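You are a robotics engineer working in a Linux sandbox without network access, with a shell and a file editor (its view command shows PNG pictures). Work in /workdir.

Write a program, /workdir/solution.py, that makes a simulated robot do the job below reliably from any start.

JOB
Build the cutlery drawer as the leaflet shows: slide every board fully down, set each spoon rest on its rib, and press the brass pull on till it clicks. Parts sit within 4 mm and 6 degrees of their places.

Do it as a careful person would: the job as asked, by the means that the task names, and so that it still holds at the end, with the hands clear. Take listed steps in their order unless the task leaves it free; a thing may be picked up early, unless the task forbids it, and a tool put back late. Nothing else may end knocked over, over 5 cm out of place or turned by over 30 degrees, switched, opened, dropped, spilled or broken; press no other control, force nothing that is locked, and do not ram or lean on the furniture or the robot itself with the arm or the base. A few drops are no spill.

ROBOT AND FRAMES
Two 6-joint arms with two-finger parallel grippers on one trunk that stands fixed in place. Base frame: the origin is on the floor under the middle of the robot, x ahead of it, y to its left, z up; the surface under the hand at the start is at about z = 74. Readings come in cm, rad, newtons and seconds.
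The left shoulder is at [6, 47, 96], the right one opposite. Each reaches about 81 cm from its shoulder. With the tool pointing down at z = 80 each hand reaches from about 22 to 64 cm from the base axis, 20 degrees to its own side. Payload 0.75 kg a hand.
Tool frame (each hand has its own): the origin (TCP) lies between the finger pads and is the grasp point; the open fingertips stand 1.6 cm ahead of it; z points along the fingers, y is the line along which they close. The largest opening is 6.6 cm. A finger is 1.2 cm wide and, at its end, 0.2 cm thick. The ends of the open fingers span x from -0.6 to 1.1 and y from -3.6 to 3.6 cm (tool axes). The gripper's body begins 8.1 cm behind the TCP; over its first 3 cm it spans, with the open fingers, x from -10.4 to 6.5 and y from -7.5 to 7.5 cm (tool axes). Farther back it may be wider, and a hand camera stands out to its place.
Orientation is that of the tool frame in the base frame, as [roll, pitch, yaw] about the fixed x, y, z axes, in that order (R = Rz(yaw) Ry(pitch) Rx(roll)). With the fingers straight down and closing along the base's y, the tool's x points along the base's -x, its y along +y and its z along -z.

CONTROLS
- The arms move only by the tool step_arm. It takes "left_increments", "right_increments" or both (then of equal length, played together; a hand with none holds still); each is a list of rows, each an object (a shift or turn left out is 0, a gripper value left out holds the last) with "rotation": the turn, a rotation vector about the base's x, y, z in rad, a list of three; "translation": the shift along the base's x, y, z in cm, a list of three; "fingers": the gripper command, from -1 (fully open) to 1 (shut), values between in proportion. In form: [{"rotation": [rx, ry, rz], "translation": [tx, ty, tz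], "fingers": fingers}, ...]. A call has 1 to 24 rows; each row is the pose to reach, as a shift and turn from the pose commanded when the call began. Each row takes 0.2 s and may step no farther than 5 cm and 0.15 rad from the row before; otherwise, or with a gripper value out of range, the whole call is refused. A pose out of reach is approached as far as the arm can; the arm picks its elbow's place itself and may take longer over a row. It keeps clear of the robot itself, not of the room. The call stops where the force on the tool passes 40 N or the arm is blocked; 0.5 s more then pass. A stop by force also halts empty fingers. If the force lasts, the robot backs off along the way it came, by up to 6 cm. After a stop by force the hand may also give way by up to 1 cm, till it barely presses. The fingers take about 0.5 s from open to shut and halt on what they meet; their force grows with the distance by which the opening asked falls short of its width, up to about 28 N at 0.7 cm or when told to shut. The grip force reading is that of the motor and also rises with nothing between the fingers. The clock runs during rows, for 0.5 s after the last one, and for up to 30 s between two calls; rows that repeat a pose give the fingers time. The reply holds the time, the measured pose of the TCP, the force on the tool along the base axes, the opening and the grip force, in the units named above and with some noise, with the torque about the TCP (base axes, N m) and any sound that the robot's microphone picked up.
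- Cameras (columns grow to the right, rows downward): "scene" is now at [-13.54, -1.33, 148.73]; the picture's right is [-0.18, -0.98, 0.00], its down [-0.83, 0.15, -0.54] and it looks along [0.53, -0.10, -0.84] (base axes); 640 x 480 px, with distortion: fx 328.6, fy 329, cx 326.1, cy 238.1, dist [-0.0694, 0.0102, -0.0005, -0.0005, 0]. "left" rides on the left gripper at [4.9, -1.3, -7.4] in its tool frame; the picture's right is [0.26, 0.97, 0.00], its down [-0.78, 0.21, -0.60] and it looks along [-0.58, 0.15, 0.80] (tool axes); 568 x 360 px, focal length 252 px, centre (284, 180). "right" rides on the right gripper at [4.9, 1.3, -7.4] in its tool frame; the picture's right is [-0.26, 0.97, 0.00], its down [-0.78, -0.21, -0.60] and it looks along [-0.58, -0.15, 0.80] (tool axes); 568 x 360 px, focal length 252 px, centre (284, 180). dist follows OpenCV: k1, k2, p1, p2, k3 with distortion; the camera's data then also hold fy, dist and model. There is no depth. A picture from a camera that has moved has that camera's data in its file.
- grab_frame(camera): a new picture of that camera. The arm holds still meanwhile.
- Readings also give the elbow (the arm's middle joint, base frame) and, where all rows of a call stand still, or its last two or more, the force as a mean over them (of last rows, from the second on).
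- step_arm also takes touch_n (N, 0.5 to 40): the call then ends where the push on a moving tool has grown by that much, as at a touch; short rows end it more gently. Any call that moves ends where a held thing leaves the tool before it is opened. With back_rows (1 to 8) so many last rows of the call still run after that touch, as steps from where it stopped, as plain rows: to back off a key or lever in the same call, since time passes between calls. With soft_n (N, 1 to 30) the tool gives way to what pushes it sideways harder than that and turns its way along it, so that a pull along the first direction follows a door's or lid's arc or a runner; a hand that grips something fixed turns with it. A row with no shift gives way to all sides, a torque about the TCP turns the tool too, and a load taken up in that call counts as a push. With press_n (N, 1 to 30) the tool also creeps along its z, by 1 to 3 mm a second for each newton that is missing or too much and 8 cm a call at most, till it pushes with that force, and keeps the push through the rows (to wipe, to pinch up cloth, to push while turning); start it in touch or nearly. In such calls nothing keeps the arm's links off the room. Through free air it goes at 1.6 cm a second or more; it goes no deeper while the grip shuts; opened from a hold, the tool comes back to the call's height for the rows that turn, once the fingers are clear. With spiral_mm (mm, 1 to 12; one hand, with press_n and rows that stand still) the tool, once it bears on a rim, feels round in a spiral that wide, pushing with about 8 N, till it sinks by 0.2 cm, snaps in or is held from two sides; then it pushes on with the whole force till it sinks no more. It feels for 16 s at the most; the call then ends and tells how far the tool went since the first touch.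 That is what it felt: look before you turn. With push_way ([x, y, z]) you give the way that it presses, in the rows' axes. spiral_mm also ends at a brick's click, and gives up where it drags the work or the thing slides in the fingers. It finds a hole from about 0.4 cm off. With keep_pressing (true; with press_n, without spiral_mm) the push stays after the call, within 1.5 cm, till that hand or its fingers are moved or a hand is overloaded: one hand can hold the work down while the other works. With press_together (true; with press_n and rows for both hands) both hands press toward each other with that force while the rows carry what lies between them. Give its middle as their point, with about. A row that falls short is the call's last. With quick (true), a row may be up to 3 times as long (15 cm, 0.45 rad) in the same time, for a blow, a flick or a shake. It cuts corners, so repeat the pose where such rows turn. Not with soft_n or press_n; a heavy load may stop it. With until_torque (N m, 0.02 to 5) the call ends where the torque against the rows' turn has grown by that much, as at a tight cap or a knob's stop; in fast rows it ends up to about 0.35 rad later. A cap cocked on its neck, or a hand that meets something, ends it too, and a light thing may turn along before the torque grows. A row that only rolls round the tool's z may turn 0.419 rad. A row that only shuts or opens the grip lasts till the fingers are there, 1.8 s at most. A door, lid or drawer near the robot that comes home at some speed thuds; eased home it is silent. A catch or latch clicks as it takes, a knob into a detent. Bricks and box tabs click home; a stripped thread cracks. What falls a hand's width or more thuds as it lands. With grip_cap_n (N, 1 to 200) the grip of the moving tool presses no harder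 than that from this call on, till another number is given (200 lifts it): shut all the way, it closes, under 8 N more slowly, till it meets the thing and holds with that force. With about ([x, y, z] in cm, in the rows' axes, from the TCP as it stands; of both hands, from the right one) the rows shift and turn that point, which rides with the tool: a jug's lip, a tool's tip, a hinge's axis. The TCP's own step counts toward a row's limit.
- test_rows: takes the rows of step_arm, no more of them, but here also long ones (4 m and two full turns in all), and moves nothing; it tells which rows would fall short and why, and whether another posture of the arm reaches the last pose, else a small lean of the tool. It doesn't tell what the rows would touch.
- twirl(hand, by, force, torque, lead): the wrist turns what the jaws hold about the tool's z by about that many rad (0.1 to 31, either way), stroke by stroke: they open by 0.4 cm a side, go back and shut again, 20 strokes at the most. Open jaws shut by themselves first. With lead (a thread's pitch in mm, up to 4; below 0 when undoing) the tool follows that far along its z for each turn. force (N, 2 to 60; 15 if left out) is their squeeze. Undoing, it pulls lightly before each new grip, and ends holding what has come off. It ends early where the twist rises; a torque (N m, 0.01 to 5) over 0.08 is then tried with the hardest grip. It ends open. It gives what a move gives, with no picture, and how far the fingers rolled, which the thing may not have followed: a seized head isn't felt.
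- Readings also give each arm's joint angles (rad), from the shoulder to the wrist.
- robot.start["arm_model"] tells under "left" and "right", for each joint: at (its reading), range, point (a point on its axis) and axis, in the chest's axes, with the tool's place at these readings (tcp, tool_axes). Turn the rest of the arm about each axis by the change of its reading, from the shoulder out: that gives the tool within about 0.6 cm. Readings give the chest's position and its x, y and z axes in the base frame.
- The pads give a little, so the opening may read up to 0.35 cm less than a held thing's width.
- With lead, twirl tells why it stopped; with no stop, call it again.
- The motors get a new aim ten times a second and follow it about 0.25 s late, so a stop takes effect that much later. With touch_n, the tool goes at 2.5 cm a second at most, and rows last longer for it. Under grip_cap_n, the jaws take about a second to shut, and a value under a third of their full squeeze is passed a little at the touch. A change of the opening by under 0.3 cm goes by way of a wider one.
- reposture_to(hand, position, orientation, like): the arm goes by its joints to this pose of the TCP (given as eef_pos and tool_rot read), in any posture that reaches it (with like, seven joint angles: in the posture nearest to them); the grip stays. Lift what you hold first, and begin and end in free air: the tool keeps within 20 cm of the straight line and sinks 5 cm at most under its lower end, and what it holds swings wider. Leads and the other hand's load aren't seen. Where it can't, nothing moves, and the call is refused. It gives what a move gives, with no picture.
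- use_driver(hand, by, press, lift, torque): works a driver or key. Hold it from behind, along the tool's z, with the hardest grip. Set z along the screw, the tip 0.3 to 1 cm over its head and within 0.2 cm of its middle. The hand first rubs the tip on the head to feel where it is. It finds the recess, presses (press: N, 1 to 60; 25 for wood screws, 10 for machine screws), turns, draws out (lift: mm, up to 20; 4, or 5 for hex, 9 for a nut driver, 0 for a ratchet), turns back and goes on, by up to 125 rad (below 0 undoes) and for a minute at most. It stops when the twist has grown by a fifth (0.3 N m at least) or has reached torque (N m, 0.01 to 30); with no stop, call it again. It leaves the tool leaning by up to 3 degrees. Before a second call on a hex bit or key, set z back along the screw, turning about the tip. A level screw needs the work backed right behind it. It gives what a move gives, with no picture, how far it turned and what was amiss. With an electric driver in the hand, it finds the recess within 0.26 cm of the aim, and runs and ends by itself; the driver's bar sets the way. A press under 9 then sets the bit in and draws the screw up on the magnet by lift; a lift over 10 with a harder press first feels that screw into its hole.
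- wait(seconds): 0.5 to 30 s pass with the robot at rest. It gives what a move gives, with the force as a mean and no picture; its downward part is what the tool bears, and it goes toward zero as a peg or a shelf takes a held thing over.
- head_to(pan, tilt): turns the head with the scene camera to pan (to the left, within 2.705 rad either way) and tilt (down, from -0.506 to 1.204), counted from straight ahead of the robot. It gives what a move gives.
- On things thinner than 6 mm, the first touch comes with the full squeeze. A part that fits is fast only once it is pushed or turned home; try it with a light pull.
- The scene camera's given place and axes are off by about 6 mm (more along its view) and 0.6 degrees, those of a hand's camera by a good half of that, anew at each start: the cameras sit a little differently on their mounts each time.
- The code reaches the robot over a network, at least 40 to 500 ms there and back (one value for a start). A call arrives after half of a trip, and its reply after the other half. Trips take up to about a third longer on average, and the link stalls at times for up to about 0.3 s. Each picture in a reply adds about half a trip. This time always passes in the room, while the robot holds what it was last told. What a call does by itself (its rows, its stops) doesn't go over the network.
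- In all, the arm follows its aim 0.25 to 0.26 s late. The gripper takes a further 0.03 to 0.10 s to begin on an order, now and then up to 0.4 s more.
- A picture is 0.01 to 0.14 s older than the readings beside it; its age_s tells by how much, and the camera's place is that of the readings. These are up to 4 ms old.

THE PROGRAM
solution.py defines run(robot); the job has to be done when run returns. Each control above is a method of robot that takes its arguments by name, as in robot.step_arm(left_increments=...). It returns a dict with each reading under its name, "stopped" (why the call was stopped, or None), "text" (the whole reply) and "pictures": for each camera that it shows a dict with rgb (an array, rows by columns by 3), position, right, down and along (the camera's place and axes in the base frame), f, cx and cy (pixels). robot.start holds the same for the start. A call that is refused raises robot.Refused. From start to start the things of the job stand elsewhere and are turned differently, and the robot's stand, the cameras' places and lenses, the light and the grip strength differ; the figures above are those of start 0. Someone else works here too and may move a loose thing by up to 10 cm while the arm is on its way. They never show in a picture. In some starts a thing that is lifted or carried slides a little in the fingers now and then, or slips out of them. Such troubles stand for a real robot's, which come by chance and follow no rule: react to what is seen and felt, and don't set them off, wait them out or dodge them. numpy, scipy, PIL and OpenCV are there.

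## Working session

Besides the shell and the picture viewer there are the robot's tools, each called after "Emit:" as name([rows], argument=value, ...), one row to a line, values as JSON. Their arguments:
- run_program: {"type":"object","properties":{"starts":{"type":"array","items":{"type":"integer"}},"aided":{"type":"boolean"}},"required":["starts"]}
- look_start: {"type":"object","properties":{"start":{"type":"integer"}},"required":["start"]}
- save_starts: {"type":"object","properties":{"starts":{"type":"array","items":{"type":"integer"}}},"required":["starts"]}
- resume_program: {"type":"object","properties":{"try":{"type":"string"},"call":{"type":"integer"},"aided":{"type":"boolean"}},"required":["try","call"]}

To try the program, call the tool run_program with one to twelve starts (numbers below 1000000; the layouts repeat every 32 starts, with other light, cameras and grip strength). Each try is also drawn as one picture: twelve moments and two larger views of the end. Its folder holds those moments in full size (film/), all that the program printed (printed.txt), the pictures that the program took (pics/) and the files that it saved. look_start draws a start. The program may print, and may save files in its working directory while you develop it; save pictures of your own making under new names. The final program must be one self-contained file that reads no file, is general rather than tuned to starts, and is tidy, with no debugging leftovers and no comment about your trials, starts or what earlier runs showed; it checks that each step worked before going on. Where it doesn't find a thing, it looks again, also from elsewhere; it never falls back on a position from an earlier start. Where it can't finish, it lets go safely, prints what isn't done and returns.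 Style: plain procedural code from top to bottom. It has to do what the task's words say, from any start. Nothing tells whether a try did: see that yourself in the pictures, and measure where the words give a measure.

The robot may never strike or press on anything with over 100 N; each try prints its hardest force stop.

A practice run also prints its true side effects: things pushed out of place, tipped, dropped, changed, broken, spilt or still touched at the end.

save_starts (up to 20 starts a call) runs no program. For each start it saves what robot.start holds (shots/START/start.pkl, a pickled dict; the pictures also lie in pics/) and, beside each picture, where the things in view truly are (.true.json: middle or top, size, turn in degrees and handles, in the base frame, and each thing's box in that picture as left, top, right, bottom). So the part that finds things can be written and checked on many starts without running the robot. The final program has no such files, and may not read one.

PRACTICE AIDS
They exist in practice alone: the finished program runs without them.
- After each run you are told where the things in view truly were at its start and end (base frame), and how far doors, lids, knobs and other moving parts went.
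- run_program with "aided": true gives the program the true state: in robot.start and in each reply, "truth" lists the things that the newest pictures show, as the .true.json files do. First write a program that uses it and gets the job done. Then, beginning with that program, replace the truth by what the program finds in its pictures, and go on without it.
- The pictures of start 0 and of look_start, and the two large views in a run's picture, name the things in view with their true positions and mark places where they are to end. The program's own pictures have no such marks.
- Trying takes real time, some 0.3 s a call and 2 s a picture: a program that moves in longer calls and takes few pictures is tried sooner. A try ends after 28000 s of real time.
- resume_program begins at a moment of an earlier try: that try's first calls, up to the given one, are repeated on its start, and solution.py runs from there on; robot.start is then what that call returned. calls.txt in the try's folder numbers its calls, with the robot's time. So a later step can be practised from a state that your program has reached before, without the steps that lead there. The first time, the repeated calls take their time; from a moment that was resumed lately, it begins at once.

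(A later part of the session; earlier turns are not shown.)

```bash
cd /workdir && cat src/a_geometry.py src/b_shapes.py src/c_estimate.py
```

```text
"""Builds the cutlery drawer with two soft arms.

One Kalman filter holds the errors of the arms and cameras and the pose of every part; it is fed by
fitting the parts' edges in the pictures. The shell is slid to where a hand reaches it well. One hand
brings a part over its place while the other watches, and the last millimetre is found by feel.
Lengths are in cm, angles in rad unless a name or a comment says degrees.
"""
import itertools
from types import SimpleNamespace

import cv2
import numpy as np
from scipy import ndimage, sparse
from scipy.sparse.csgraph import dijkstra
from scipy.spatial.distance import cdist

W = SimpleNamespace()          # all that is known about the robot and the things
HANDS = ('left', 'right')
OTHER = {'left': 'right', 'right': 'left'}
TABLE_Z = 74.0
UP, QUARTER = np.array([0.0, 0.0, 1.0]), np.pi / 2


# ------------------------------------------------------------------ rigid motions

def rot(vector):
    return cv2.Rodrigues(np.array(vector, float))[0]


def rotvec(R):
    skew = np.array([R[2, 1] - R[1, 2], R[0, 2] - R[2, 0], R[1, 0] - R[0, 1]]) / 2
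    sine, cosine = np.linalg.norm(skew), (np.trace(R) - 1) / 2
    if cosine < -0.99:
        return cv2.Rodrigues(np.array(R, float))[0].ravel()
    return skew * np.arctan2(sine, cosine) / max(sine, 1e-12)


def rot_x(a):
    return np.array([[1.0, 0, 0], [0, np.cos(a), -np.sin(a)], [0, np.sin(a), np.cos(a)]])


def rot_y(a):
    return np.array([[np.cos(a), 0, np.sin(a)], [0, 1.0, 0], [-np.sin(a), 0, np.cos(a)]])


def rot_z(a):
    return np.array([[np.cos(a), -np.sin(a), 0], [np.sin(a), np.cos(a), 0], [0, 0, 1.0]])


def pose(R=np.eye(3), p=(0, 0, 0)):
    T = np.eye(4)
    T[:3, :3], T[:3, 3] = R, p
    return T


def shift(x=0.0, y=0.0, z=0.0):
    return pose(p=(x, y, z))


def flat(x, y, yaw, z=TABLE_Z):
    return pose(rot_z(yaw), (x, y, z))


def inv(T):
    return pose(T[:3, :3].T, -T[:3, :3].T @ T[:3, 3])


def carry(T, points):
    return np.asarray(points, float) @ T[:3, :3].T + T[:3, 3]


def nudge(step):
    return pose(rot(step[3:]), step[:3])


def offset(A, B):
    """Shift and turn that lead from pose A to pose B, in the axes of A."""
    D = inv(A) @ B
    return np.r_[D[:3, 3], rotvec(D[:3, :3])]


def between(A, B, share):
    return A @ nudge(offset(A, B) * share)


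def yaw_of(T):
    return np.arctan2(T[1, 0], T[0, 0])


def wrap(angle):
    return (angle + np.pi) % (2 * np.pi) - np.pi


def adjoint(T):
    """Turns a small shift and turn in the axes of T into a twist about the base's origin."""
    R, A = T[:3, :3], np.zeros((6, 6))
    A[:3, :3] = A[3:, 3:] = R
    A[:3, 3:] = np.cross(T[:3, 3], R.T).T
    return A


def spread(cm, degrees):
    return np.r_[np.broadcast_to(cm, 3), np.radians(np.broadcast_to(degrees, 3))]


# ------------------------------------------------------------------ the arms

MIRROR = {'left': -1, 'right': 1}
UPPER_ARM, ELBOW_KINK, FOREARM, WRIST_TO_TCP = np.hypot(30, 6), np.arctan2(6, 30), 30.0, 20.0
LONGEST = 59.9                 # shoulder to wrist, short of a straight elbow
JOINT_LOW = np.array([-2.9, -1.7, 0.1, -2.95, 0.25, -2.95])
JOINT_HIGH = np.array([2.9, 1.17, 2.95, 2.95, 2.12, 2.95])
DEAD_BAND = np.array([5, 12, 9, 1.5, 1, 5]) / 1000                 # what friction holds back
SAG = np.array([0, -21, -10, 0, 0, 0]) / 1000                       # how far the commands lie off, for the weight
STIFFNESS = np.array([40, 150, 130, 25, 100, 15]) * 100            # N cm for a rad
PARKED = np.array([-0.1, -0.3, 1.7, 0, 1.5, 0])


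def shoulder(hand):
    return np.array([6.0, -47.0 * MIRROR[hand], 96.0])


def links(hand, q):
    """Tool pose, elbow, wrist, and the axis of each joint."""
    s = MIRROR[hand]
    turret = rot_z(s * q[0])
    elbow = shoulder(hand) + turret @ rot_y(q[1] + ELBOW_KINK)[:, 2] * UPPER_ARM
    forearm = turret @ rot_y(q[1] + q[2])
    wrist = elbow + forearm[:, 2] * FOREARM
    rolled = forearm @ rot_z(s * q[3])
    R = rolled @ rot_y(q[4]) @ rot_z(s * q[5])
    axes = np.array([s * UP, turret[:, 1], turret[:, 1], s * forearm[:, 2], rolled[:, 1], s * R[:, 2]])
    return pose(R, wrist + R[:, 2] * WRIST_TO_TCP), elbow, wrist, axes


def tool_at(hand, q):
    return links(hand, q)[0]


def joint_twists(hand, q, about=(0, 0, 0)):
    """Motion of the tool at the point given, for a small turn of each joint."""
    _, elbow, wrist, axes = links(hand, q)
    pivots = np.array([shoulder(hand)] * 2 + [elbow] + [wrist] * 3) - about
    return np.vstack([np.cross(pivots, axes).T, axes.T])


def joints_for(hand, T):
    """Joint angles for one or many tool poses, and about by how many cm each is within the arm's reach."""
    s = MIRROR[hand]
    wrist = T[..., :3, 3] - T[..., :3, 2] * WRIST_TO_TCP - shoulder(hand)
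    far, out = np.linalg.norm(wrist, axis=-1), np.hypot(wrist[..., 0], wrist[..., 1])
    waist = np.arctan2(wrist[..., 1], wrist[..., 0])
    bend = np.arccos(np.clip((far ** 2 - UPPER_ARM ** 2 - FOREARM ** 2) / (2 * UPPER_ARM * FOREARM), -1, 1))
    lean = np.arctan2(out, wrist[..., 2]) - np.arctan2(FOREARM * np.sin(bend), UPPER_ARM + FOREARM * np.cos(bend))
    cw, sw, cp, sp = [f(angle)[..., None] for angle in (waist, lean + bend) for f in (np.cos, np.sin)]
    outward, sideways = cw * T[..., 0, :3] + sw * T[..., 1, :3], cw * T[..., 1, :3] - sw * T[..., 0, :3]
    across, ahead = cp * outward - sp * T[..., 2, :3], sp * outward + cp * T[..., 2, :3]
    q = np.stack([s * waist, lean - ELBOW_KINK, bend + ELBOW_KINK, s * np.arctan2(sideways[..., 2], across[..., 2]),
                  np.arccos(np.clip(ahead[..., 2], -1, 1)), s * np.arctan2(ahead[..., 1], -ahead[..., 0])], -1)
    spare = 20 * np.minimum(q - JOINT_LOW, JOINT_HIGH - q).min(-1)
    return q, np.minimum(np.minimum(LONGEST - far, out - 12), spare)


def joints_near(hand, T, q):
    """Joint angles close to q that bring the tool to T, or as near as they can."""
    weight = np.array([1, 1, 1, 20, 20, 20.0])
    for _ in range(4):
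        now = tool_at(hand, q)
        J = joint_twists(hand, q, now[:3, 3]) * weight[:, None]
        miss = np.r_[T[:3, 3] - now[:3, 3], rotvec(T[:3, :3] @ now[:3, :3].T)] * weight
        q = q + np.linalg.solve(J.T @ J + 0.5 * np.eye(6), J.T @ miss)
        q[2] = max(q[2], ELBOW_KINK + 0.12)
    return q


# ------------------------------------------------------------------ shapes
# Each part has its origin under its middle, x along its length and z up.

WOOD, RIB, STEEL, GREEN, WALNUT, BRASS, PAPER, ROBOT, TABLE = range(9)
ALBEDO = np.array([1.0, 0.55, 0.6, 0.5, 0.3, 0.8, 1.4, 0.12, 0.68])


def block(lower, upper):
    """Planes round the convex block between two quadrangles."""
    lower, upper = np.array(lower, float), np.array(upper, float)
    middle = (lower + upper).mean(0) / 2
    faces = [lower, upper] + [np.array([lower[k - 1], lower[k], upper[k], upper[k - 1]]) for k in range(4)]
    planes = []
    for face in faces:
        normal = np.cross(face[2] - face[0], face[3] - face[1])
        normal *= np.sign(normal @ (face.mean(0) - middle)) / np.linalg.norm(normal)
        planes.append(np.r_[normal, normal @ face.mean(0)])
    return planes


def rectangle(x0, x1, y0, y1, z):
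    return [(x0, y0, z), (x1, y0, z), (x1, y1, z), (x0, y1, z)]


def cuboid(x0, x1, y0, y1, z0, z1):
    return block(rectangle(x0, x1, y0, y1, z0), rectangle(x0, x1, y0, y1, z1))


def both(boxes, axis):
    """The boxes and their mirror images."""
    mirrored = [(*b[:2 * axis], -b[2 * axis + 1], -b[2 * axis], *b[2 * axis + 2:]) for b in boxes]
    return list(boxes) + mirrored


def corner_edges(full, grid):
    """All outer and inner edges of the filled cells of a grid."""
    edges, full = [], np.pad(full, 1).astype(int)
    for a in range(3):
        b, c = (a + 1) % 3, (a + 2) % 3
        f = full.transpose(a, b, c)
        code = f[:, :-1, :-1] + 2 * f[:, 1:, :-1] + 4 * f[:, :-1, 1:] + 8 * f[:, 1:, 1:]
        code[~np.isin(code, (1, 2, 4, 8, 7, 11, 13, 14))] = 0
        for j, k in np.argwhere(code.any(0)):
            turns = np.flatnonzero(np.diff(code[:, j, k]))
            for first, last in zip(turns, turns[1:]):
                if code[first + 1, j, k]:
                    edge = np.zeros((2, 3))
                    edge[:, a], edge[:, b], edge[:, c] = grid[a][[first, last]], grid[b][j], grid[c][k]
                    edges.append(edge)
    return edges


def make_shape(pieces, materials, edges, boxes, grooves=()):
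    boxes = np.array([b[:6] for b in boxes], float).reshape(-1, 3, 2)
    low, high = boxes[:, :, 0].min(0), boxes[:, :, 1].max(0)
    outline = []
    for box in boxes:
        ticks = [np.linspace(a, b, int((b - a) / 1.1) + 2) for a, b in box]
        points = np.stack(np.meshgrid(*ticks), -1).reshape(-1, 3)
        outline.append(points[((points == box[:, 0]) | (points == box[:, 1])).sum(1) >= 2])
    return SimpleNamespace(pieces=np.array(pieces, np.float32), materials=np.array(materials), boxes=boxes,
                           edges=np.array(edges, float).reshape(-1, 2, 3), low=low, high=high,
                           grooves=np.array(grooves, float).reshape(-1, 3, 2), outline=np.vstack(outline),
                           middle=(low + high) / 2, radius=np.linalg.norm(high - low) / 2)


def solid(boxes, grooves=(), notches=()):
    """Shape made of boxes (x0, x1, y0, y1, z0, z1, material), with shadowy grooves and open notches cut out."""
    every = list(boxes) + list(grooves) + list(notches)
    grid = [np.unique(np.round([b[2 * a + k] for b in every for k in (0, 1)], 4)) for a in range(3)]
    centres = [(g[1:] + g[:-1]) / 2 for g in grid]
    cells = np.full([len(c) for c in centres], -1)
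    for b in every:
        inside = [(centres[a] > b[2 * a]) & (centres[a] < b[2 * a + 1]) for a in range(3)]
        cells[np.ix_(*inside)] = b[6] if len(b) > 6 else -1
    edges, pieces, materials = corner_edges(cells >= 0, grid), [], []
    while (cells >= 0).any():
        low = np.argwhere(cells >= 0)[0]
        high, material = low + 1, cells[tuple(low)]
        for a in (2, 1, 0):
            while high[a] < cells.shape[a]:
                layer = [slice(*ends) for ends in zip(low, high)]
                layer[a] = high[a]
                if (cells[tuple(layer)] != material).any():
                    break
                high[a] += 1
        cells[tuple(slice(*ends) for ends in zip(low, high))] = -1
        pieces.append(cuboid(*[grid[a][end[a]] for a in range(3) for end in (low, high)]))
        materials.append(material)
    return make_shape(pieces, materials, edges, boxes, grooves)


def spoon_rest():
    top = [(-2.3, 2.55), (-1.76, 2.6), (-1.2, 2.24), (-0.45, 1.97)]
    top += [(-x, z) for x, z in top[::-1]]
    pieces = [cuboid(*b) for b in both([(-2.3, 2.3, 0.35, 1.2, 0, 0.65)], 1)]
    edges = [[(x, -1.2, z), (x, 1.2, z)] for x, z in top if abs(x) > 1.5]
    for (xa, za), (xb, zb) in zip(top, top[1:]):
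        roof = [(xa, -1.2, za), (xb, -1.2, zb), (xb, 1.2, zb), (xa, 1.2, za)]
        pieces.append(block(rectangle(xa, xb, -1.2, 1.2, 0.65), roof))
        edges += [roof[:2], roof[2:]]
    for s in (-1, 1):
        edges.append([(-2.3, 1.2 * s, 0), (2.3, 1.2 * s, 0)])
        for x in (-2.3, 2.3):
            face = [(x, 1.2 * s, 2.55), (x, 1.2 * s, 0), (x, 0.35 * s, 0), (x, 0.35 * s, 0.65)]
            edges += list(zip(face, face[1:]))
    return make_shape(pieces, [WALNUT] * len(pieces), edges, [(-2.3, 2.3, -1.2, 1.2, 0, 2.6)])


def gripper(hand, opening):
    """The hand as it hides things from a camera, with the finger edges that its own camera sees."""
    pieces, edges = [], []
    for s in (-1, 1):
        tip, root = [rectangle(x0, x1, s * (opening / 2 + inner), s * (opening / 2 + outer), z)
                     for x0, x1, inner, outer, z in FINGER]
        pieces.append(block(root, tip))
        pieces.append(cuboid(-2.7, 3.0, s * (opening / 2 + 0.6), s * (opening / 2 + 2.6), -8.2, -4.2))
        tip, root = np.array(tip), np.array(root)
        edges += [[tip[k], tip[k] + 0.55 * (root[k] - tip[k])] for k in (0, 2)] + [tip[:2]]
    pieces += [cuboid(-2.6, 2.8, -7.5, 7.5, -10.9, -8.1), cuboid(-3.2, 3.2, -3.2, 3.2, -23, -10.9),
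               cuboid(-11, -3, -2.4, 2.4, -15, -10.3)]
    y = 1.5 * MIRROR[hand]
    pieces.append(cuboid(4.7, 7.0, y - 1.1, y + 1.1, -9.2, -6.8))
    return make_shape(pieces, [ROBOT] * len(pieces), edges, [(-11, 7, -7.5, 7.5, -23, 1.6)])


FINGER = ((-0.31, 0.69, 0.0, 0.18, 1.62), (-2.74, 2.13, 0.67, 3.19, -5.4))       # tip and root: x, x, inner y, outer y, z
FLOOR_Z = 0.9
END_X, CROSS_X, LONG_X, RIB_X = (-15.95, 15.15), (3.825, 9.33), -0.4, -9.4
LONG_Y, RIB_Y = (-5.45, 0.0, 5.45), (-8.175, -2.725, 2.725, 8.175)
SHAPES = {
    'shell': solid([(-17.4, 16.63, -10.59, 10.59, 0, FLOOR_Z, WOOD)]
                   + both([(-17.4, 16.63, 10.59, 11.81, 0, 7.01, WOOD), (16.63, 17.15, 11.0, 11.4, 2.4, 5.27, STEEL),
                           (17.15, 17.42, 10.52, 11.91, 2.4, 5.27, STEEL)], 1)
                   + [(RIB_X - 0.28, RIB_X + 0.28, y - 1.6, y + 1.6, FLOOR_Z, 1.5, RIB) for y in RIB_Y],
                   both([(x - w, x + w, 10.59, 11.1, FLOOR_Z, 7.01)
                         for x, w in zip(END_X + CROSS_X, (0.485, 0.485, 0.325, 0.325))], 1)),
    'end board': solid([(-11, 11, -0.458, 0.458, 0, 6.14, WOOD)],
                       [(x - 0.333, x + 0.333, -0.458, -0.06, 0, 6.14) for x in LONG_Y]),
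    'long divider': solid([(-15.45, 15.45, -0.31, 0.31, 0, 4.84, WOOD)],
                          [(x - LONG_X - 0.32, x - LONG_X + 0.32, -0.31, 0.31, 2.47, 4.84) for x in CROSS_X]),
    'cross divider': solid([(-11, 11, -0.312, 0.312, 0, 4.8, WOOD)],
                           [(x - 0.32, x + 0.32, -0.312, 0.312, 0, 2.43) for x in LONG_Y]),
    'spoon rest': spoon_rest(),
    'front': solid([(-13.4, 13.4, -0.76, 0.76, 0, 8.36, GREEN)]
                   + both([(9.43, 13.0, 0.76, 0.8, 2.15, 5.08, STEEL), (10.23, 12.17, 0.76, 1.34, 1.86, 5.08, STEEL)], 0),
                   both([(10.9, 11.5, 0.8, 1.34, 1.86, 5.0)], 0), [(-2.55, 2.55, -0.76, 0.76, 8.07, 8.36)]),
    'pull': solid([(-2.5, 2.5, -2.98, 0.98, 1.42, 1.6, BRASS), (-2.5, 2.5, -2.98, -2.78, 0.84, 1.42, BRASS)]
                  + both([(-2.5, 2.5, 0.78, 0.98, 0, 1.42, BRASS)], 1)),
    'left rack': solid([(-7.7, 7.7, -9.55, 10.45, 0, 0.6, WALNUT)] + both([(6.3, 7.7, -9.55, 10.45, 0.6, 2, WALNUT)], 0)),
    'right rack': solid([(-6.7, 6.7, -6.75, 6.05, 0, 0.6, WALNUT)] + both([(5.3, 6.7, -6.75, 6.05, 0.6, 2, WALNUT)], 0)
                        + [(-20.1, -13.7, 0.1, 4.4, 0, 0.4, WALNUT), (-19.9, -13.9, 1.55, 2.85, 0.4, 2.3, WALNUT)]),
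    'leaflet': solid([(-21, 21, -0.2, 0.2, 0, 29.7, PAPER)]),
}
RACK_SLOTS = {'left rack': [('end board', 8.0), ('end board', 4.0), ('long divider', 0.0), ('long divider', -3.8),
                            ('long divider', -7.6)],
              'right rack': [('cross divider', 4.2), ('cross divider', 0.4)]}
LEAFLET_LEAN = pose(rot_x(np.radians(-26.5)))


# ------------------------------------------------------------------ the estimate
# A frame has a pose T in its parent (None: the base) and six entries in the filter for that pose's error.

def add_frame(parent, T, sigma, kind=None):
    size = len(W.cov)
    W.cov = np.pad(W.cov, (0, 6))
    W.cov[size:, size:] = np.diag(np.square(sigma))
    frame = SimpleNamespace(at=slice(size, size + 6), parent=parent, T=T, arm=None, kind=kind, shape=SHAPES.get(kind))
    W.frames.append(frame)
    return frame


def place(frame):
    if frame is None:
        return np.eye(4)
    if frame.arm:
        return tool_at(frame.arm, true_joints(frame.arm))
    return place(frame.parent) @ frame.T


def place_in(frame, reference):
    return inv(place(reference)) @ place(frame)


def true_joints(hand):
    return W.q[hand] + W.arm[hand].T


def twist(frame):
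    """How the frame moves with each entry of the filter."""
    if frame is None:
        return np.zeros((6, len(W.cov)))
    motion = twist(frame.parent)
    motion[:, frame.at] += joint_twists(frame.arm, true_joints(frame.arm)) if frame.arm else adjoint(place(frame))
    return motion


def twist_in(frame, reference):
    return np.linalg.solve(adjoint(place(frame)), twist(frame) - twist(reference))


def doubt(frame, reference):
    """Standard deviations of the frame's pose as seen from the reference, in its own axes."""
    J = twist_in(frame, reference)
    return np.sqrt(np.diag(J @ W.cov @ J.T))


def correct(step):
    for frame in W.frames:
        frame.T = frame.T + step[frame.at] if frame.arm else frame.T @ nudge(step[frame.at])


def snapshot():
    return W.cov.copy(), [(frame, frame.parent, frame.T) for frame in W.frames]


def restore(state):
    W.cov, W.frames = state[0].copy(), [frame for frame, _, _ in state[1]]
    for frame, parent, T in state[1]:
        frame.parent, frame.T = parent, T


def loosen(frame, sigma, about=np.eye(4), upright=False):
    """Allows that the frame has moved by sigma: about a place in it, or (upright) along the base's axes."""
    motion = adjoint(pose(place(frame)[:3, :3].T) if upright else about)
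    W.cov[frame.at, frame.at] += motion @ np.diag(np.square(sigma)) @ motion.T


def fade(frame, home, kept, sigma):
    """Keeps only a part of what is known of how the frame strays from its home, which it does by sigma."""
    frame.T = home @ nudge(offset(home, frame.T) * kept)
    W.cov[frame.at] *= kept
    W.cov[:, frame.at] *= kept
    loosen(frame, sigma * np.sqrt(1.002 - kept ** 2))


def put(frame, parent, T, sigma, upright=False):
    """Forgets what was known of the frame's pose."""
    frame.parent, frame.T = parent, T
    W.cov[frame.at], W.cov[:, frame.at] = 0, 0
    loosen(frame, np.asarray(sigma) + 1e-5, upright=upright)


def attach(frame, parent):
    change = np.eye(len(W.cov))
    change[frame.at] = twist_in(frame, parent)
    W.cov = change @ W.cov @ change.T
    frame.T, frame.parent = place_in(frame, parent), parent
    loosen(frame, np.full(6, 1e-4))


def constrain(frame, reference, T, sigma, upright=False):
    """Takes in that the frame lies at T in the reference, within sigma along its own or (upright) the base's axes."""
    axes = np.kron(np.eye(2), place(frame)[:3, :3] if upright else np.eye(3))
    J = axes @ twist_in(frame, reference)
    gain = np.linalg.solve(J @ W.cov @ J.T + np.diag(np.square(sigma)), J @ W.cov).T
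    W.cov = W.cov - gain @ J @ W.cov
    correct(gain @ axes @ offset(place_in(frame, reference), T))


def read(reply):
    """Takes in the readings of a reply. What the joints' offsets don't explain of a hand's pose fades as it moves."""
    W.reply = reply
    W.clicks += any(sound in str(reply.get('heard')) for sound in ('snap', 'click'))
    for hand in HANDS:
        roll, pitch, yaw = reply[hand + '_tool_rot']
        T = pose(rot_z(yaw) @ rot_y(pitch) @ rot_x(roll), reply[hand + '_eef_pos'])
        q = joints_near(hand, T, np.delete(reply[hand + '_joint angles'], 2))
        moved = np.linalg.norm(q - W.q.get(hand, q))
        fade(W.hand[hand], np.eye(4), np.exp(-moved / 0.5 - min(moved, 0.02)), SLACK)
        W.q[hand], W.opening[hand] = q, max(reply[hand + '_gripper_width'], 0.0)


def camera_pose(picture):
    left, _, right = np.linalg.svd(np.array([picture['right'], picture['down'], picture['along']], float).T)
    return pose(left @ right, picture['position'])


def begin(robot):
    start = robot.start
    vars(W).clear()
    vars(W).update(robot=robot, cov=np.zeros((0, 0)), frames=[], things=[], missing=[], q={}, opening={}, arm={}, hand={},
                   camera={}, lens={}, held={}, width={}, clicks=0, setbacks=0, aim={}, friction={}, friction_cov={},
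                   failed={hand: [] for hand in HANDS}, random=np.random.default_rng(0))
    for hand in HANDS:
        W.arm[hand] = add_frame(None, np.zeros(6), JOINT_OFFSETS)
        W.arm[hand].arm = hand
        W.hand[hand] = add_frame(W.arm[hand], np.eye(4), SLACK)
        W.held[hand], W.friction[hand] = None, np.stack([np.zeros(6), DEAD_BAND], 1)
        W.friction_cov[hand] = np.array([np.diag([0.01, 0.35 * band]) ** 2 for band in DEAD_BAND])
    read(start)
    for hand in HANDS:
        W.aim[hand] = tool_at(hand, W.q[hand])
        mount = inv(W.aim[hand]) @ camera_pose(start['pictures'][hand])
        W.camera[hand] = add_frame(W.hand[hand], mount, spread(0.25, 0.3))
    W.camera['scene'] = add_frame(None, camera_pose(start['pictures']['scene']), SCENE_MOUNT)
    for name, picture in start['pictures'].items():
        K = np.array([[picture['f'], 0, picture['cx'] - 0.5], [0, picture.get('fy', picture['f']), picture['cy'] - 0.5],
                      [0, 0, 1.0]])
        W.lens[name] = SimpleNamespace(K=K, size=picture['rgb'].shape[1::-1], dist=picture.get('dist'), tone=None)


JOINT_OFFSETS = np.array([24, 22, 28, 50, 45, 45]) / 1000
SLACK, SCENE_MOUNT = spread(0.14, 0.4), spread((0.6, 0.6, 1.0), 0.6)
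```

```bash
cd /workdir && cat src/f_motion.py src/y_run.py
```

```text
# ------------------------------------------------------------------ room to move
# Hands, arms and loads are sets of spheres (x, y, z, radius); the things are boxes.

def hand_spheres(hand, opening):
    spheres = [(5.9, 1.5 * MIRROR[hand], -8, 1.7)] + [(x, 0, -12.6, 3.0) for x in (-4, -6.3, -8.6)]
    spheres += [(x, y, -9.5, 1.8) for x in (-1.1, 1.3) for y in np.linspace(-6, 6, 6)]
    spheres += [(0, 0, z, 3.7) for z in (-13, -17, -21)]
    for back in (0.15, 0.5, 0.95, 1.5, 2.2, 3.0, 4.0, 5.2, 6.6, 8.2):
        radius = 0.1 + 0.17 * back
        for x in np.linspace(radius - 0.35 - 0.33 * min(back, 7), 0.8 + 0.21 * back - radius, 3):
            spheres += [(x, s * (opening / 2 + 0.09 * back + radius), 1.62 - back, radius) for s in (-1, 1)]
    return np.array(spheres)


def moved(T, spheres):
    """The spheres at one or many poses."""
    points = spheres[:, :3] @ np.swapaxes(T[..., :3, :3], -1, -2) + T[..., None, :3, 3]
    return np.concatenate([points, np.broadcast_to(spheres[:, 3:], points.shape[:-1] + (1,))], -1)


def arm_spheres(hand, joints):
    """Spheres of the arm, the hand and what it holds, for a list of postures."""
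    riding, load = hand_spheres(hand, W.opening[hand]), W.held[hand]
    if load:
        riding = np.vstack([riding, np.pad(carry(load.T, load.shape.outline), ((0, 0), (0, 1)))])
    tool, elbow, wrist = [np.array(x) for x in zip(*[links(hand, q)[:3] for q in joints])]
    limbs = [a + (elbow - a) * share for a in (wrist, shoulder(hand)) for share in np.linspace(0.15, 1, 6)]
    return np.concatenate([moved(tool, riding), np.pad(np.stack(limbs, 1), ((0, 0), (0, 0), (0, 1)), constant_values=4.5)], 1)


def box_distance(points, low, high):
    beyond = np.maximum(low - points, points - high)
    return np.sqrt((np.maximum(beyond, 0) ** 2).sum(-1)) + np.minimum(beyond.max(-1), 0)


def obstacles(but=()):
    standing = [thing for thing in W.things if thing not in but and thing not in W.held.values()]
    return [(thing.shape, place(thing)) for thing in standing] + [(PLATE, np.eye(4)), (MAST, np.eye(4))]


def room(spheres, things, floor=TABLE_Z):
    """For each set of spheres, its least distance from the table and from the things."""
    points, radius = spheres[..., :3], spheres[..., 3]
    gap = points[..., 2] - floor
    for shape, T in things:
        local = (points - T[:3, 3]) @ T[:3, :3]
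        distance = box_distance(local, shape.low, shape.high)
        near = distance - radius < 3
        distance[near] = box_distance(local[near][:, None], shape.boxes[:, :, 0], shape.boxes[:, :, 1]).min(1)
        gap = np.minimum(gap, distance)
    return (gap - radius).min(-1)


def apart(spheres, others):
    """For each set of spheres, its least distance from the others; an arm's place is less sure than a thing's."""
    others = others[(others[:, 3] > 1) | (np.arange(len(others)) % 3 == 0)]
    return np.array([(cdist(s[:, :3], others[:, :3]) - s[:, 3:] - others[:, 3]).min() for s in spheres]) - 1.5


def arm_room(hand, joints):
    spheres, other = arm_spheres(hand, joints), OTHER[hand]
    return np.minimum(room(spheres, obstacles()), apart(spheres, arm_spheres(other, [true_joints(other)])[0]))


# ------------------------------------------------------------------ moving

def finger_command(opening):
    return float(np.clip(1 - opening / 3.3, -1, 1))


def step(hand, rows, **options):
    read(W.robot.step_arm(**{hand + '_increments': rows}, **options))
    return not W.reply['stopped'] and 'out of reach' not in W.reply['text']


def send(hand, aims, opening=None, **options):
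    """Commands the tool through these poses, a row or more for each. Tells whether it ran to the end."""
    poses = [W.aim[hand]]
    for T in aims:
        start, way = poses[-1], offset(poses[-1], T)
        count = int(max(np.linalg.norm(way[:3]) / 4.5, np.linalg.norm(way[3:]) / 0.135)) + 1
        poses += [between(start, T, (k + 1) / count) for k in range(count)]
    poses = poses[1:]
    while poses:
        start, rows = W.aim[hand], []
        for T in poses[:24]:
            turn = rotvec(T[:3, :3] @ start[:3, :3].T)
            if np.linalg.norm(turn) > 1.5:
                break
            rows.append({'translation': (T[:3, 3] - start[:3, 3]).tolist(), 'rotation': turn.tolist()})
            if opening is not None:
                rows[-1]['fingers'] = finger_command(opening)
        if not step(hand, rows, **options):
            W.aim[hand] = tool_at(hand, W.q[hand] + W.friction[hand][:, 0])
            return False
        W.aim[hand], poses = poses[len(rows) - 1], poses[len(rows):]
    return True


def learn_friction(hand, behind, direction, distance):
    """Takes in by how much the joints that have just moved are behind their commands."""
    drift = np.stack([np.full(6, 0.015), DEAD_BAND / 4], 1) ** 2 * (distance + 0.005)
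    cov, H = W.friction_cov[hand] + drift[:, None] * np.eye(2), np.stack([np.abs(direction), direction], 1)
    reach = (cov @ H[:, :, None])[..., 0]
    gain = reach / ((reach * H).sum(1) + 0.0015 ** 2)[:, None]
    W.friction[hand] += gain * np.clip(behind - (W.friction[hand] * H).sum(1), -0.03, 0.03)[:, None]
    W.friction[hand][:, 1] = W.friction[hand][:, 1].clip(DEAD_BAND / 3, DEAD_BAND * 2)
    W.friction_cov[hand] = cov - gain[:, :, None] * reach[:, None]


def drive(hand, path, opening=None, free=True):
    """Leads the joints along the path, with commands that allow for their sag and friction; in free air it learns these.

    Small steps of the command are followed only roughly, so it ends with a twitch of the last joint. After that
    the big joints are relieved, or they would creep on."""
    (sag, band), start, path = W.friction[hand].T, W.q[hand], np.array(path) - W.arm[hand].T
    path = np.vstack([path, path[-1], path[-1] + [0, 0, 0, 0, 0, 0.03], path[-1]])
    lead, commands = np.zeros(6), []
    for before, goal in zip(np.vstack([start, path]), path):
        lead = np.clip(lead + 6 * (goal - before), -band, band)
        commands.append(goal + sag + lead)
    if not send(hand, [tool_at(hand, q) for q in commands + [commands[-1] - lead * [1, 1, 1, 0, 0, 0]]], opening):
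        return False
    gone = W.q[hand] - start
    direction = np.where(np.abs(lead) > 0.95 * band, np.sign(lead), np.sign(gone) * (np.abs(gone) > 0.003))
    learn_friction(hand, commands[-1] - W.q[hand], direction * free, np.linalg.norm(gone))
    return True


def paced(hand, corners, pace):
    """Postures, one a row, along straight joint moves between the corners, easing in and out."""
    dense = np.vstack([np.linspace(a, b, 12, endpoint=False) for a, b in zip(corners, corners[1:])] + [corners[-1]])
    tools = [tool_at(hand, q) for q in dense]
    steps = np.array([offset(a, b) for a, b in zip(tools, tools[1:])])
    length = np.r_[0, np.cumsum(np.max([np.linalg.norm(steps[:, :3], axis=1) / 4, np.linalg.norm(steps[:, 3:], axis=1) / 0.125,
                                        np.abs(np.diff(dense, axis=0)).max(1) / 0.14], 0) + 1e-9)]
    count = int(length[-1] / pace) + 3
    speed = np.minimum(np.minimum(np.arange(count) + 1, count - np.arange(count)), 3.0)
    return np.array([np.interp(np.cumsum(speed) / speed.sum() * length[-1], length, joint) for joint in dense.T]).T


def raised(q, angle):
    return np.clip(q + angle * np.array([0, -1, 0, 0, np.cos(q[3]), 0]), JOINT_LOW, JOINT_HIGH)


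def above(hand, T, height):
    """A posture with the hand about this high over T."""
    straight = max([z for z in np.linspace(0, height, 8) if joints_for(hand, shift(z=z) @ T)[1] > 0], default=0)
    return raised(joints_for(hand, shift(z=straight) @ T)[0], (height - straight) / 50)


def in_the_clear(hand, postures, ends):
    """Which postures keep their distance; near the ends of a way they need not keep more than these do."""
    needed = np.min([np.abs(postures - q).max(1) * 6 + gap - 0.3 for q, gap in ends], 0)
    return arm_room(hand, postures) > np.minimum(needed, 2.5)


def route(hand, goal):
    """Corners of a joint path to the goal that keeps clear of everything, or None."""
    start = true_joints(hand)
    ends = list(zip((start, goal), arm_room(hand, [start, goal])))
    if ends[1][1] < 0:
        return None
    stops = [raised(q, angle) for q in (start, goal) for angle in (0.1, 0.25, 0.45)] + [PARKED]
    stops += [above(hand, tool_at(hand, q), height) for q in (start, goal) for height in (4, 9)]
    for q in (start, goal, (start + goal) / 2):
        stops += [raised(q + W.random.normal(size=6) * [0.25, 0.15, 0.3, 0.2, 0.3, 0.5], 0.2) for _ in range(14)]
    stops = np.array(stops)
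    stops = np.vstack([start, goal, stops[in_the_clear(hand, stops, ends)]])
    length, tested = cdist(stops, stops, w=[2, 3, 2, 1, 1, 0.5]) + 0.1, set()
    for _ in range(120):
        before, path = dijkstra(length, indices=0, return_predecessors=True)[1], [1]
        while before[path[0]] >= 0:
            path.insert(0, before[path[0]])
        for leg in sorted(set(zip(path, path[1:])) - tested):
            if not in_the_clear(hand, paced(hand, stops[list(leg)], 0.5), ends).all():
                length[leg] = length[leg[::-1]] = 0
                break
            tested.add(leg)
        else:
            return stops[path] if len(path) > 1 else None
    return None


def travel(hand, goal, opening=None):
    """Takes the arm to a posture, sending the other one away if it is in the way."""
    if np.abs(goal - true_joints(hand)).max() < 0.03:
        return True
    corners, other = route(hand, goal), OTHER[hand]
    if corners is None and not W.held[other] and route(other, PARKED) is not None:
        park(other)
        corners = route(hand, goal)
    return corners is not None and drive(hand, paced(hand, corners, 0.75 if W.held[hand] else 1.0), opening)


def park(hand):
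    """Takes the arm out of the way. There the robot is told the pose outright, so that its command is known exactly."""
    if np.abs(PARKED - true_joints(hand)).max() > 0.1 and travel(hand, PARKED):
        T = tool_at(hand, PARKED)
        angles = np.array([np.arctan2(T[2, 1], T[2, 2]), -np.arcsin(T[2, 0]), yaw_of(T)])
        read(W.robot.reposture_to(hand=hand, position=T[:3, 3].tolist(), orientation=angles.tolist(),
                                  like=np.insert(PARKED, 2, 0).tolist()))
        W.aim[hand], W.friction[hand][:, 0] = T, SAG


def joints_to(hand, frame, T, q=None):
    """The posture, near the present one, that brings the hand or what it holds to T."""
    return joints_near(hand, T @ inv(place_in(frame, W.arm[hand])), true_joints(hand) if q is None else q)


def line(hand, frame, T, stride):
    """Postures that take the hand or what it holds straight to T, by about stride a row."""
    start, path = place(frame), [true_joints(hand)]
    way = offset(start, T)
    count = int(max(np.linalg.norm(way[:3]), 20 * np.linalg.norm(way[3:])) / stride) + 1
    for k in range(count):
        path.append(joints_to(hand, frame, between(start, T, (k + 1) / count), path[-1]))
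    return path[1:]


def glide(hand, frame, T, stride=1.0, opening=None, free=True):
    return drive(hand, line(hand, frame, T, stride), opening, free)


def settle(hand, frame, T, tolerance, tries=4):
    """Brings the hand or what it holds to T within the tolerance. Where it can, it uses the wrist, which sticks least."""
    for _ in range(tries):
        now, q = place(frame), true_joints(hand)
        miss = offset(now, T) / tolerance
        if np.abs(miss).max() < 1:
            return True
        J = np.kron(np.eye(2), now[:3, :3].T) @ joint_twists(hand, q, now[:3, 3]) / tolerance[:, None]
        turn = np.linalg.lstsq(J[:, 3:], miss, rcond=None)[0]
        if np.abs(miss - J[:, 3:] @ turn).max() < 0.85:
            drive(hand, [q + np.r_[0, 0, 0, turn]])
        else:
            drive(hand, line(hand, frame, T, 0.5))
    return np.abs(offset(place(frame), T) / tolerance).max() < 1


def set_fingers(hand, opening):
    step(hand, [{'fingers': finger_command(opening)}] * 2)




# ------------------------------------------------------------------ the job

def take_stock():
    """Looks over the table with the hands out of the way, and searches for what isn't where it was taken to be."""
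    for hand in HANDS:
        park(hand)
    look('scene')
    due = ['shell'] + [kind for kind, _, _ in open_jobs()[:1]]
    for thing in movables():
        thing.sure &= thing.seat is not None or thing.share is None or thing.share > 0.3
        thing.sure &= thing.kind != 'pull' or 'pull' not in due or thing.lead >= CERTAIN
    lost = [thing for thing in W.missing if thing.kind in due or thing.kind in SEATS and thing.guess is not None]
    for thing in [thing for thing in movables() if not thing.sure] + lost:
        find_again(thing)


def empty(hand):
    """After a failure: what the hand still holds is set down, and what it has lost will be searched for."""
    part = W.held[hand]
    for righting in (True, False):
        aside = part and W.held[hand] and holds(hand) and place_aside(part, [(hand, inv(part.T), SQUARE, 4)], righting)
        if aside:
            set_down(aside)
    if W.held[hand] and holds(hand):
        points, others = np.pad(carry(place(part), part.shape.outline), ((0, 0), (0, 1))), obstacles()
        drop = next(z for z in np.arange(0, 99, 0.2) if room(moved(shift(z=-z), points), others) < 0.1)
        glide(hand, part, shift(z=-drop) @ place(part), 0.5, free=False)
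    if W.held[hand]:
        attach(part, None)
        part.sure, part.fallen = False, True
        lose(part)
        let_go(hand, 6.6)
        lift(hand, 5)


def fit_part(way):
    if hand_over(way) if way.handed else pick(way):
        for _ in range(3):
            if bring(way) and put_in(way):
                leave(way)
                return make_sure(way)
            if not holds(way.hand) or not W.shell.sure and not find_again(W.shell):
                break
            if np.linalg.norm(offset(inv(way.part.T), way.grip) / spread(0.8, 8)) > 1 and not regrip(way):
                break
    for hand in HANDS:
        empty(hand)
    return False


def set_aside(way):
    way.part.moves += 1
    if way.part.kind == 'front' and abs(way.grip[0, 1]) > 0.5:
        done = roll_up(way) and set_down(way, [-0.1])
    else:
        done = pick(way) and set_down(way)
    empty(way.hand)
    return done


def clear_the_way(score):
    """Sets a part aside that keeps the shell from a much better place than one of this score. Tells whether there was one."""
    loose = [thing for thing in movables() if thing.kind not in BOARDS and thing not in in_shell() and thing.moves < 2]
    path, freer = better_shell_path(loose)
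    if path is None or freer < score + 4:
        return False
    swept = [(W.shell.shape, T) for T in path[1:]]
    gaps = [room(np.pad(carry(place(thing), thing.shape.outline), ((0, 0), (0, 1))), swept, 0) for thing in loose]
    ways = (way_aside(loose[k]) for k in np.argsort(gaps) if gaps[k] < 1.5)
    way = next(filter(None, ways), None)
    if way:
        W.setbacks += not set_aside(way)
    return way is not None


def prospect(way, due):
    """How well the work could go on with a thing set aside in this way; it is something if a due part gets free."""
    start = snapshot()
    put(way.part, None, way.target, np.zeros(6))
    score = better_shell_path()[1]
    if not np.isfinite(score):
        score = 5 * any(way_aside(part) for part in due if part is not way.part)
    restore(start)
    return score


def make_room():
    """Sets aside what helps the most: the part that is due if it lies badly, or something in the way."""
    parts = open_jobs()[0][2]
    if parts[0].kind == 'pull' and 0.8 < place(parts[0])[2, 2] < 0.97 and W.setbacks % 4 < 2:
        poke(parts[0], (0, 0.3, 1.6), 0.4, 2)
        return inspect(parts[0]) and place(parts[0])[2, 2] > 0.97
    loose = [thing for thing in movables() if thing.seat is None and thing is not W.shell and (thing in parts or thing.moves < 2)
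             and (thing.kind in ('spoon rest', 'pull', 'front') or thing.parent is not None and thing.parent is W.shell)]
    ways = [way for way in map(way_aside, loose) if way]
    for way in ways:
        away = min(np.linalg.norm(place_in(way.part, part)[:3, 3]) for part in parts)
        way.value = prospect(way, parts) - 2 * way.part.moves - 3 * (way.part.kind == 'front') - 0.03 * away
    way = max(ways, key=lambda way: way.value, default=None)
    return way is not None and set_aside(way)


def build():
    """Goes through the leaflet. Before each part it slides the shell or clears the way where that is needed."""
    slides = 0
    for _ in range(70):
        take_stock()
        if W.shell not in W.things or not open_jobs() or not open_jobs()[0][2] or W.setbacks > 7:
            return
        way = best_way()
        value = way.value if way else 0
        if way and way.part.kind == 'front':
            value = min(value, max([later.values.max() for later in ways_to_seat(open_jobs()[1])], default=0))
        path, score = better_shell_path() if value < 5.8 and slides < (3 if value < 4.5 else 1) else (None, -np.inf)
        if path is not None and len(path) > 2:
            slides += 1
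            W.setbacks += not slide_shell(path)
        elif value < 4.5 and slides < 3 and clear_the_way(score):
            slides = 0
        elif way is None:
            slides = 0
            W.setbacks += 2 - make_room()
        elif fit_part(way):
            slides, W.setbacks = 0, 0
        else:
            W.setbacks += 1


def run(robot):
    begin(robot)
    try:
        if survey():
            build()
    except robot.Refused as refusal:
        print('The robot refused a command:', refusal)
    for hand in HANDS:
        empty(hand)
        park(hand)
    undone = [f'{len(seats)} x {kind}' for kind, seats, _ in open_jobs()]
    print('Not done: ' + ', '.join(undone) if undone else 'The drawer is built.')
```

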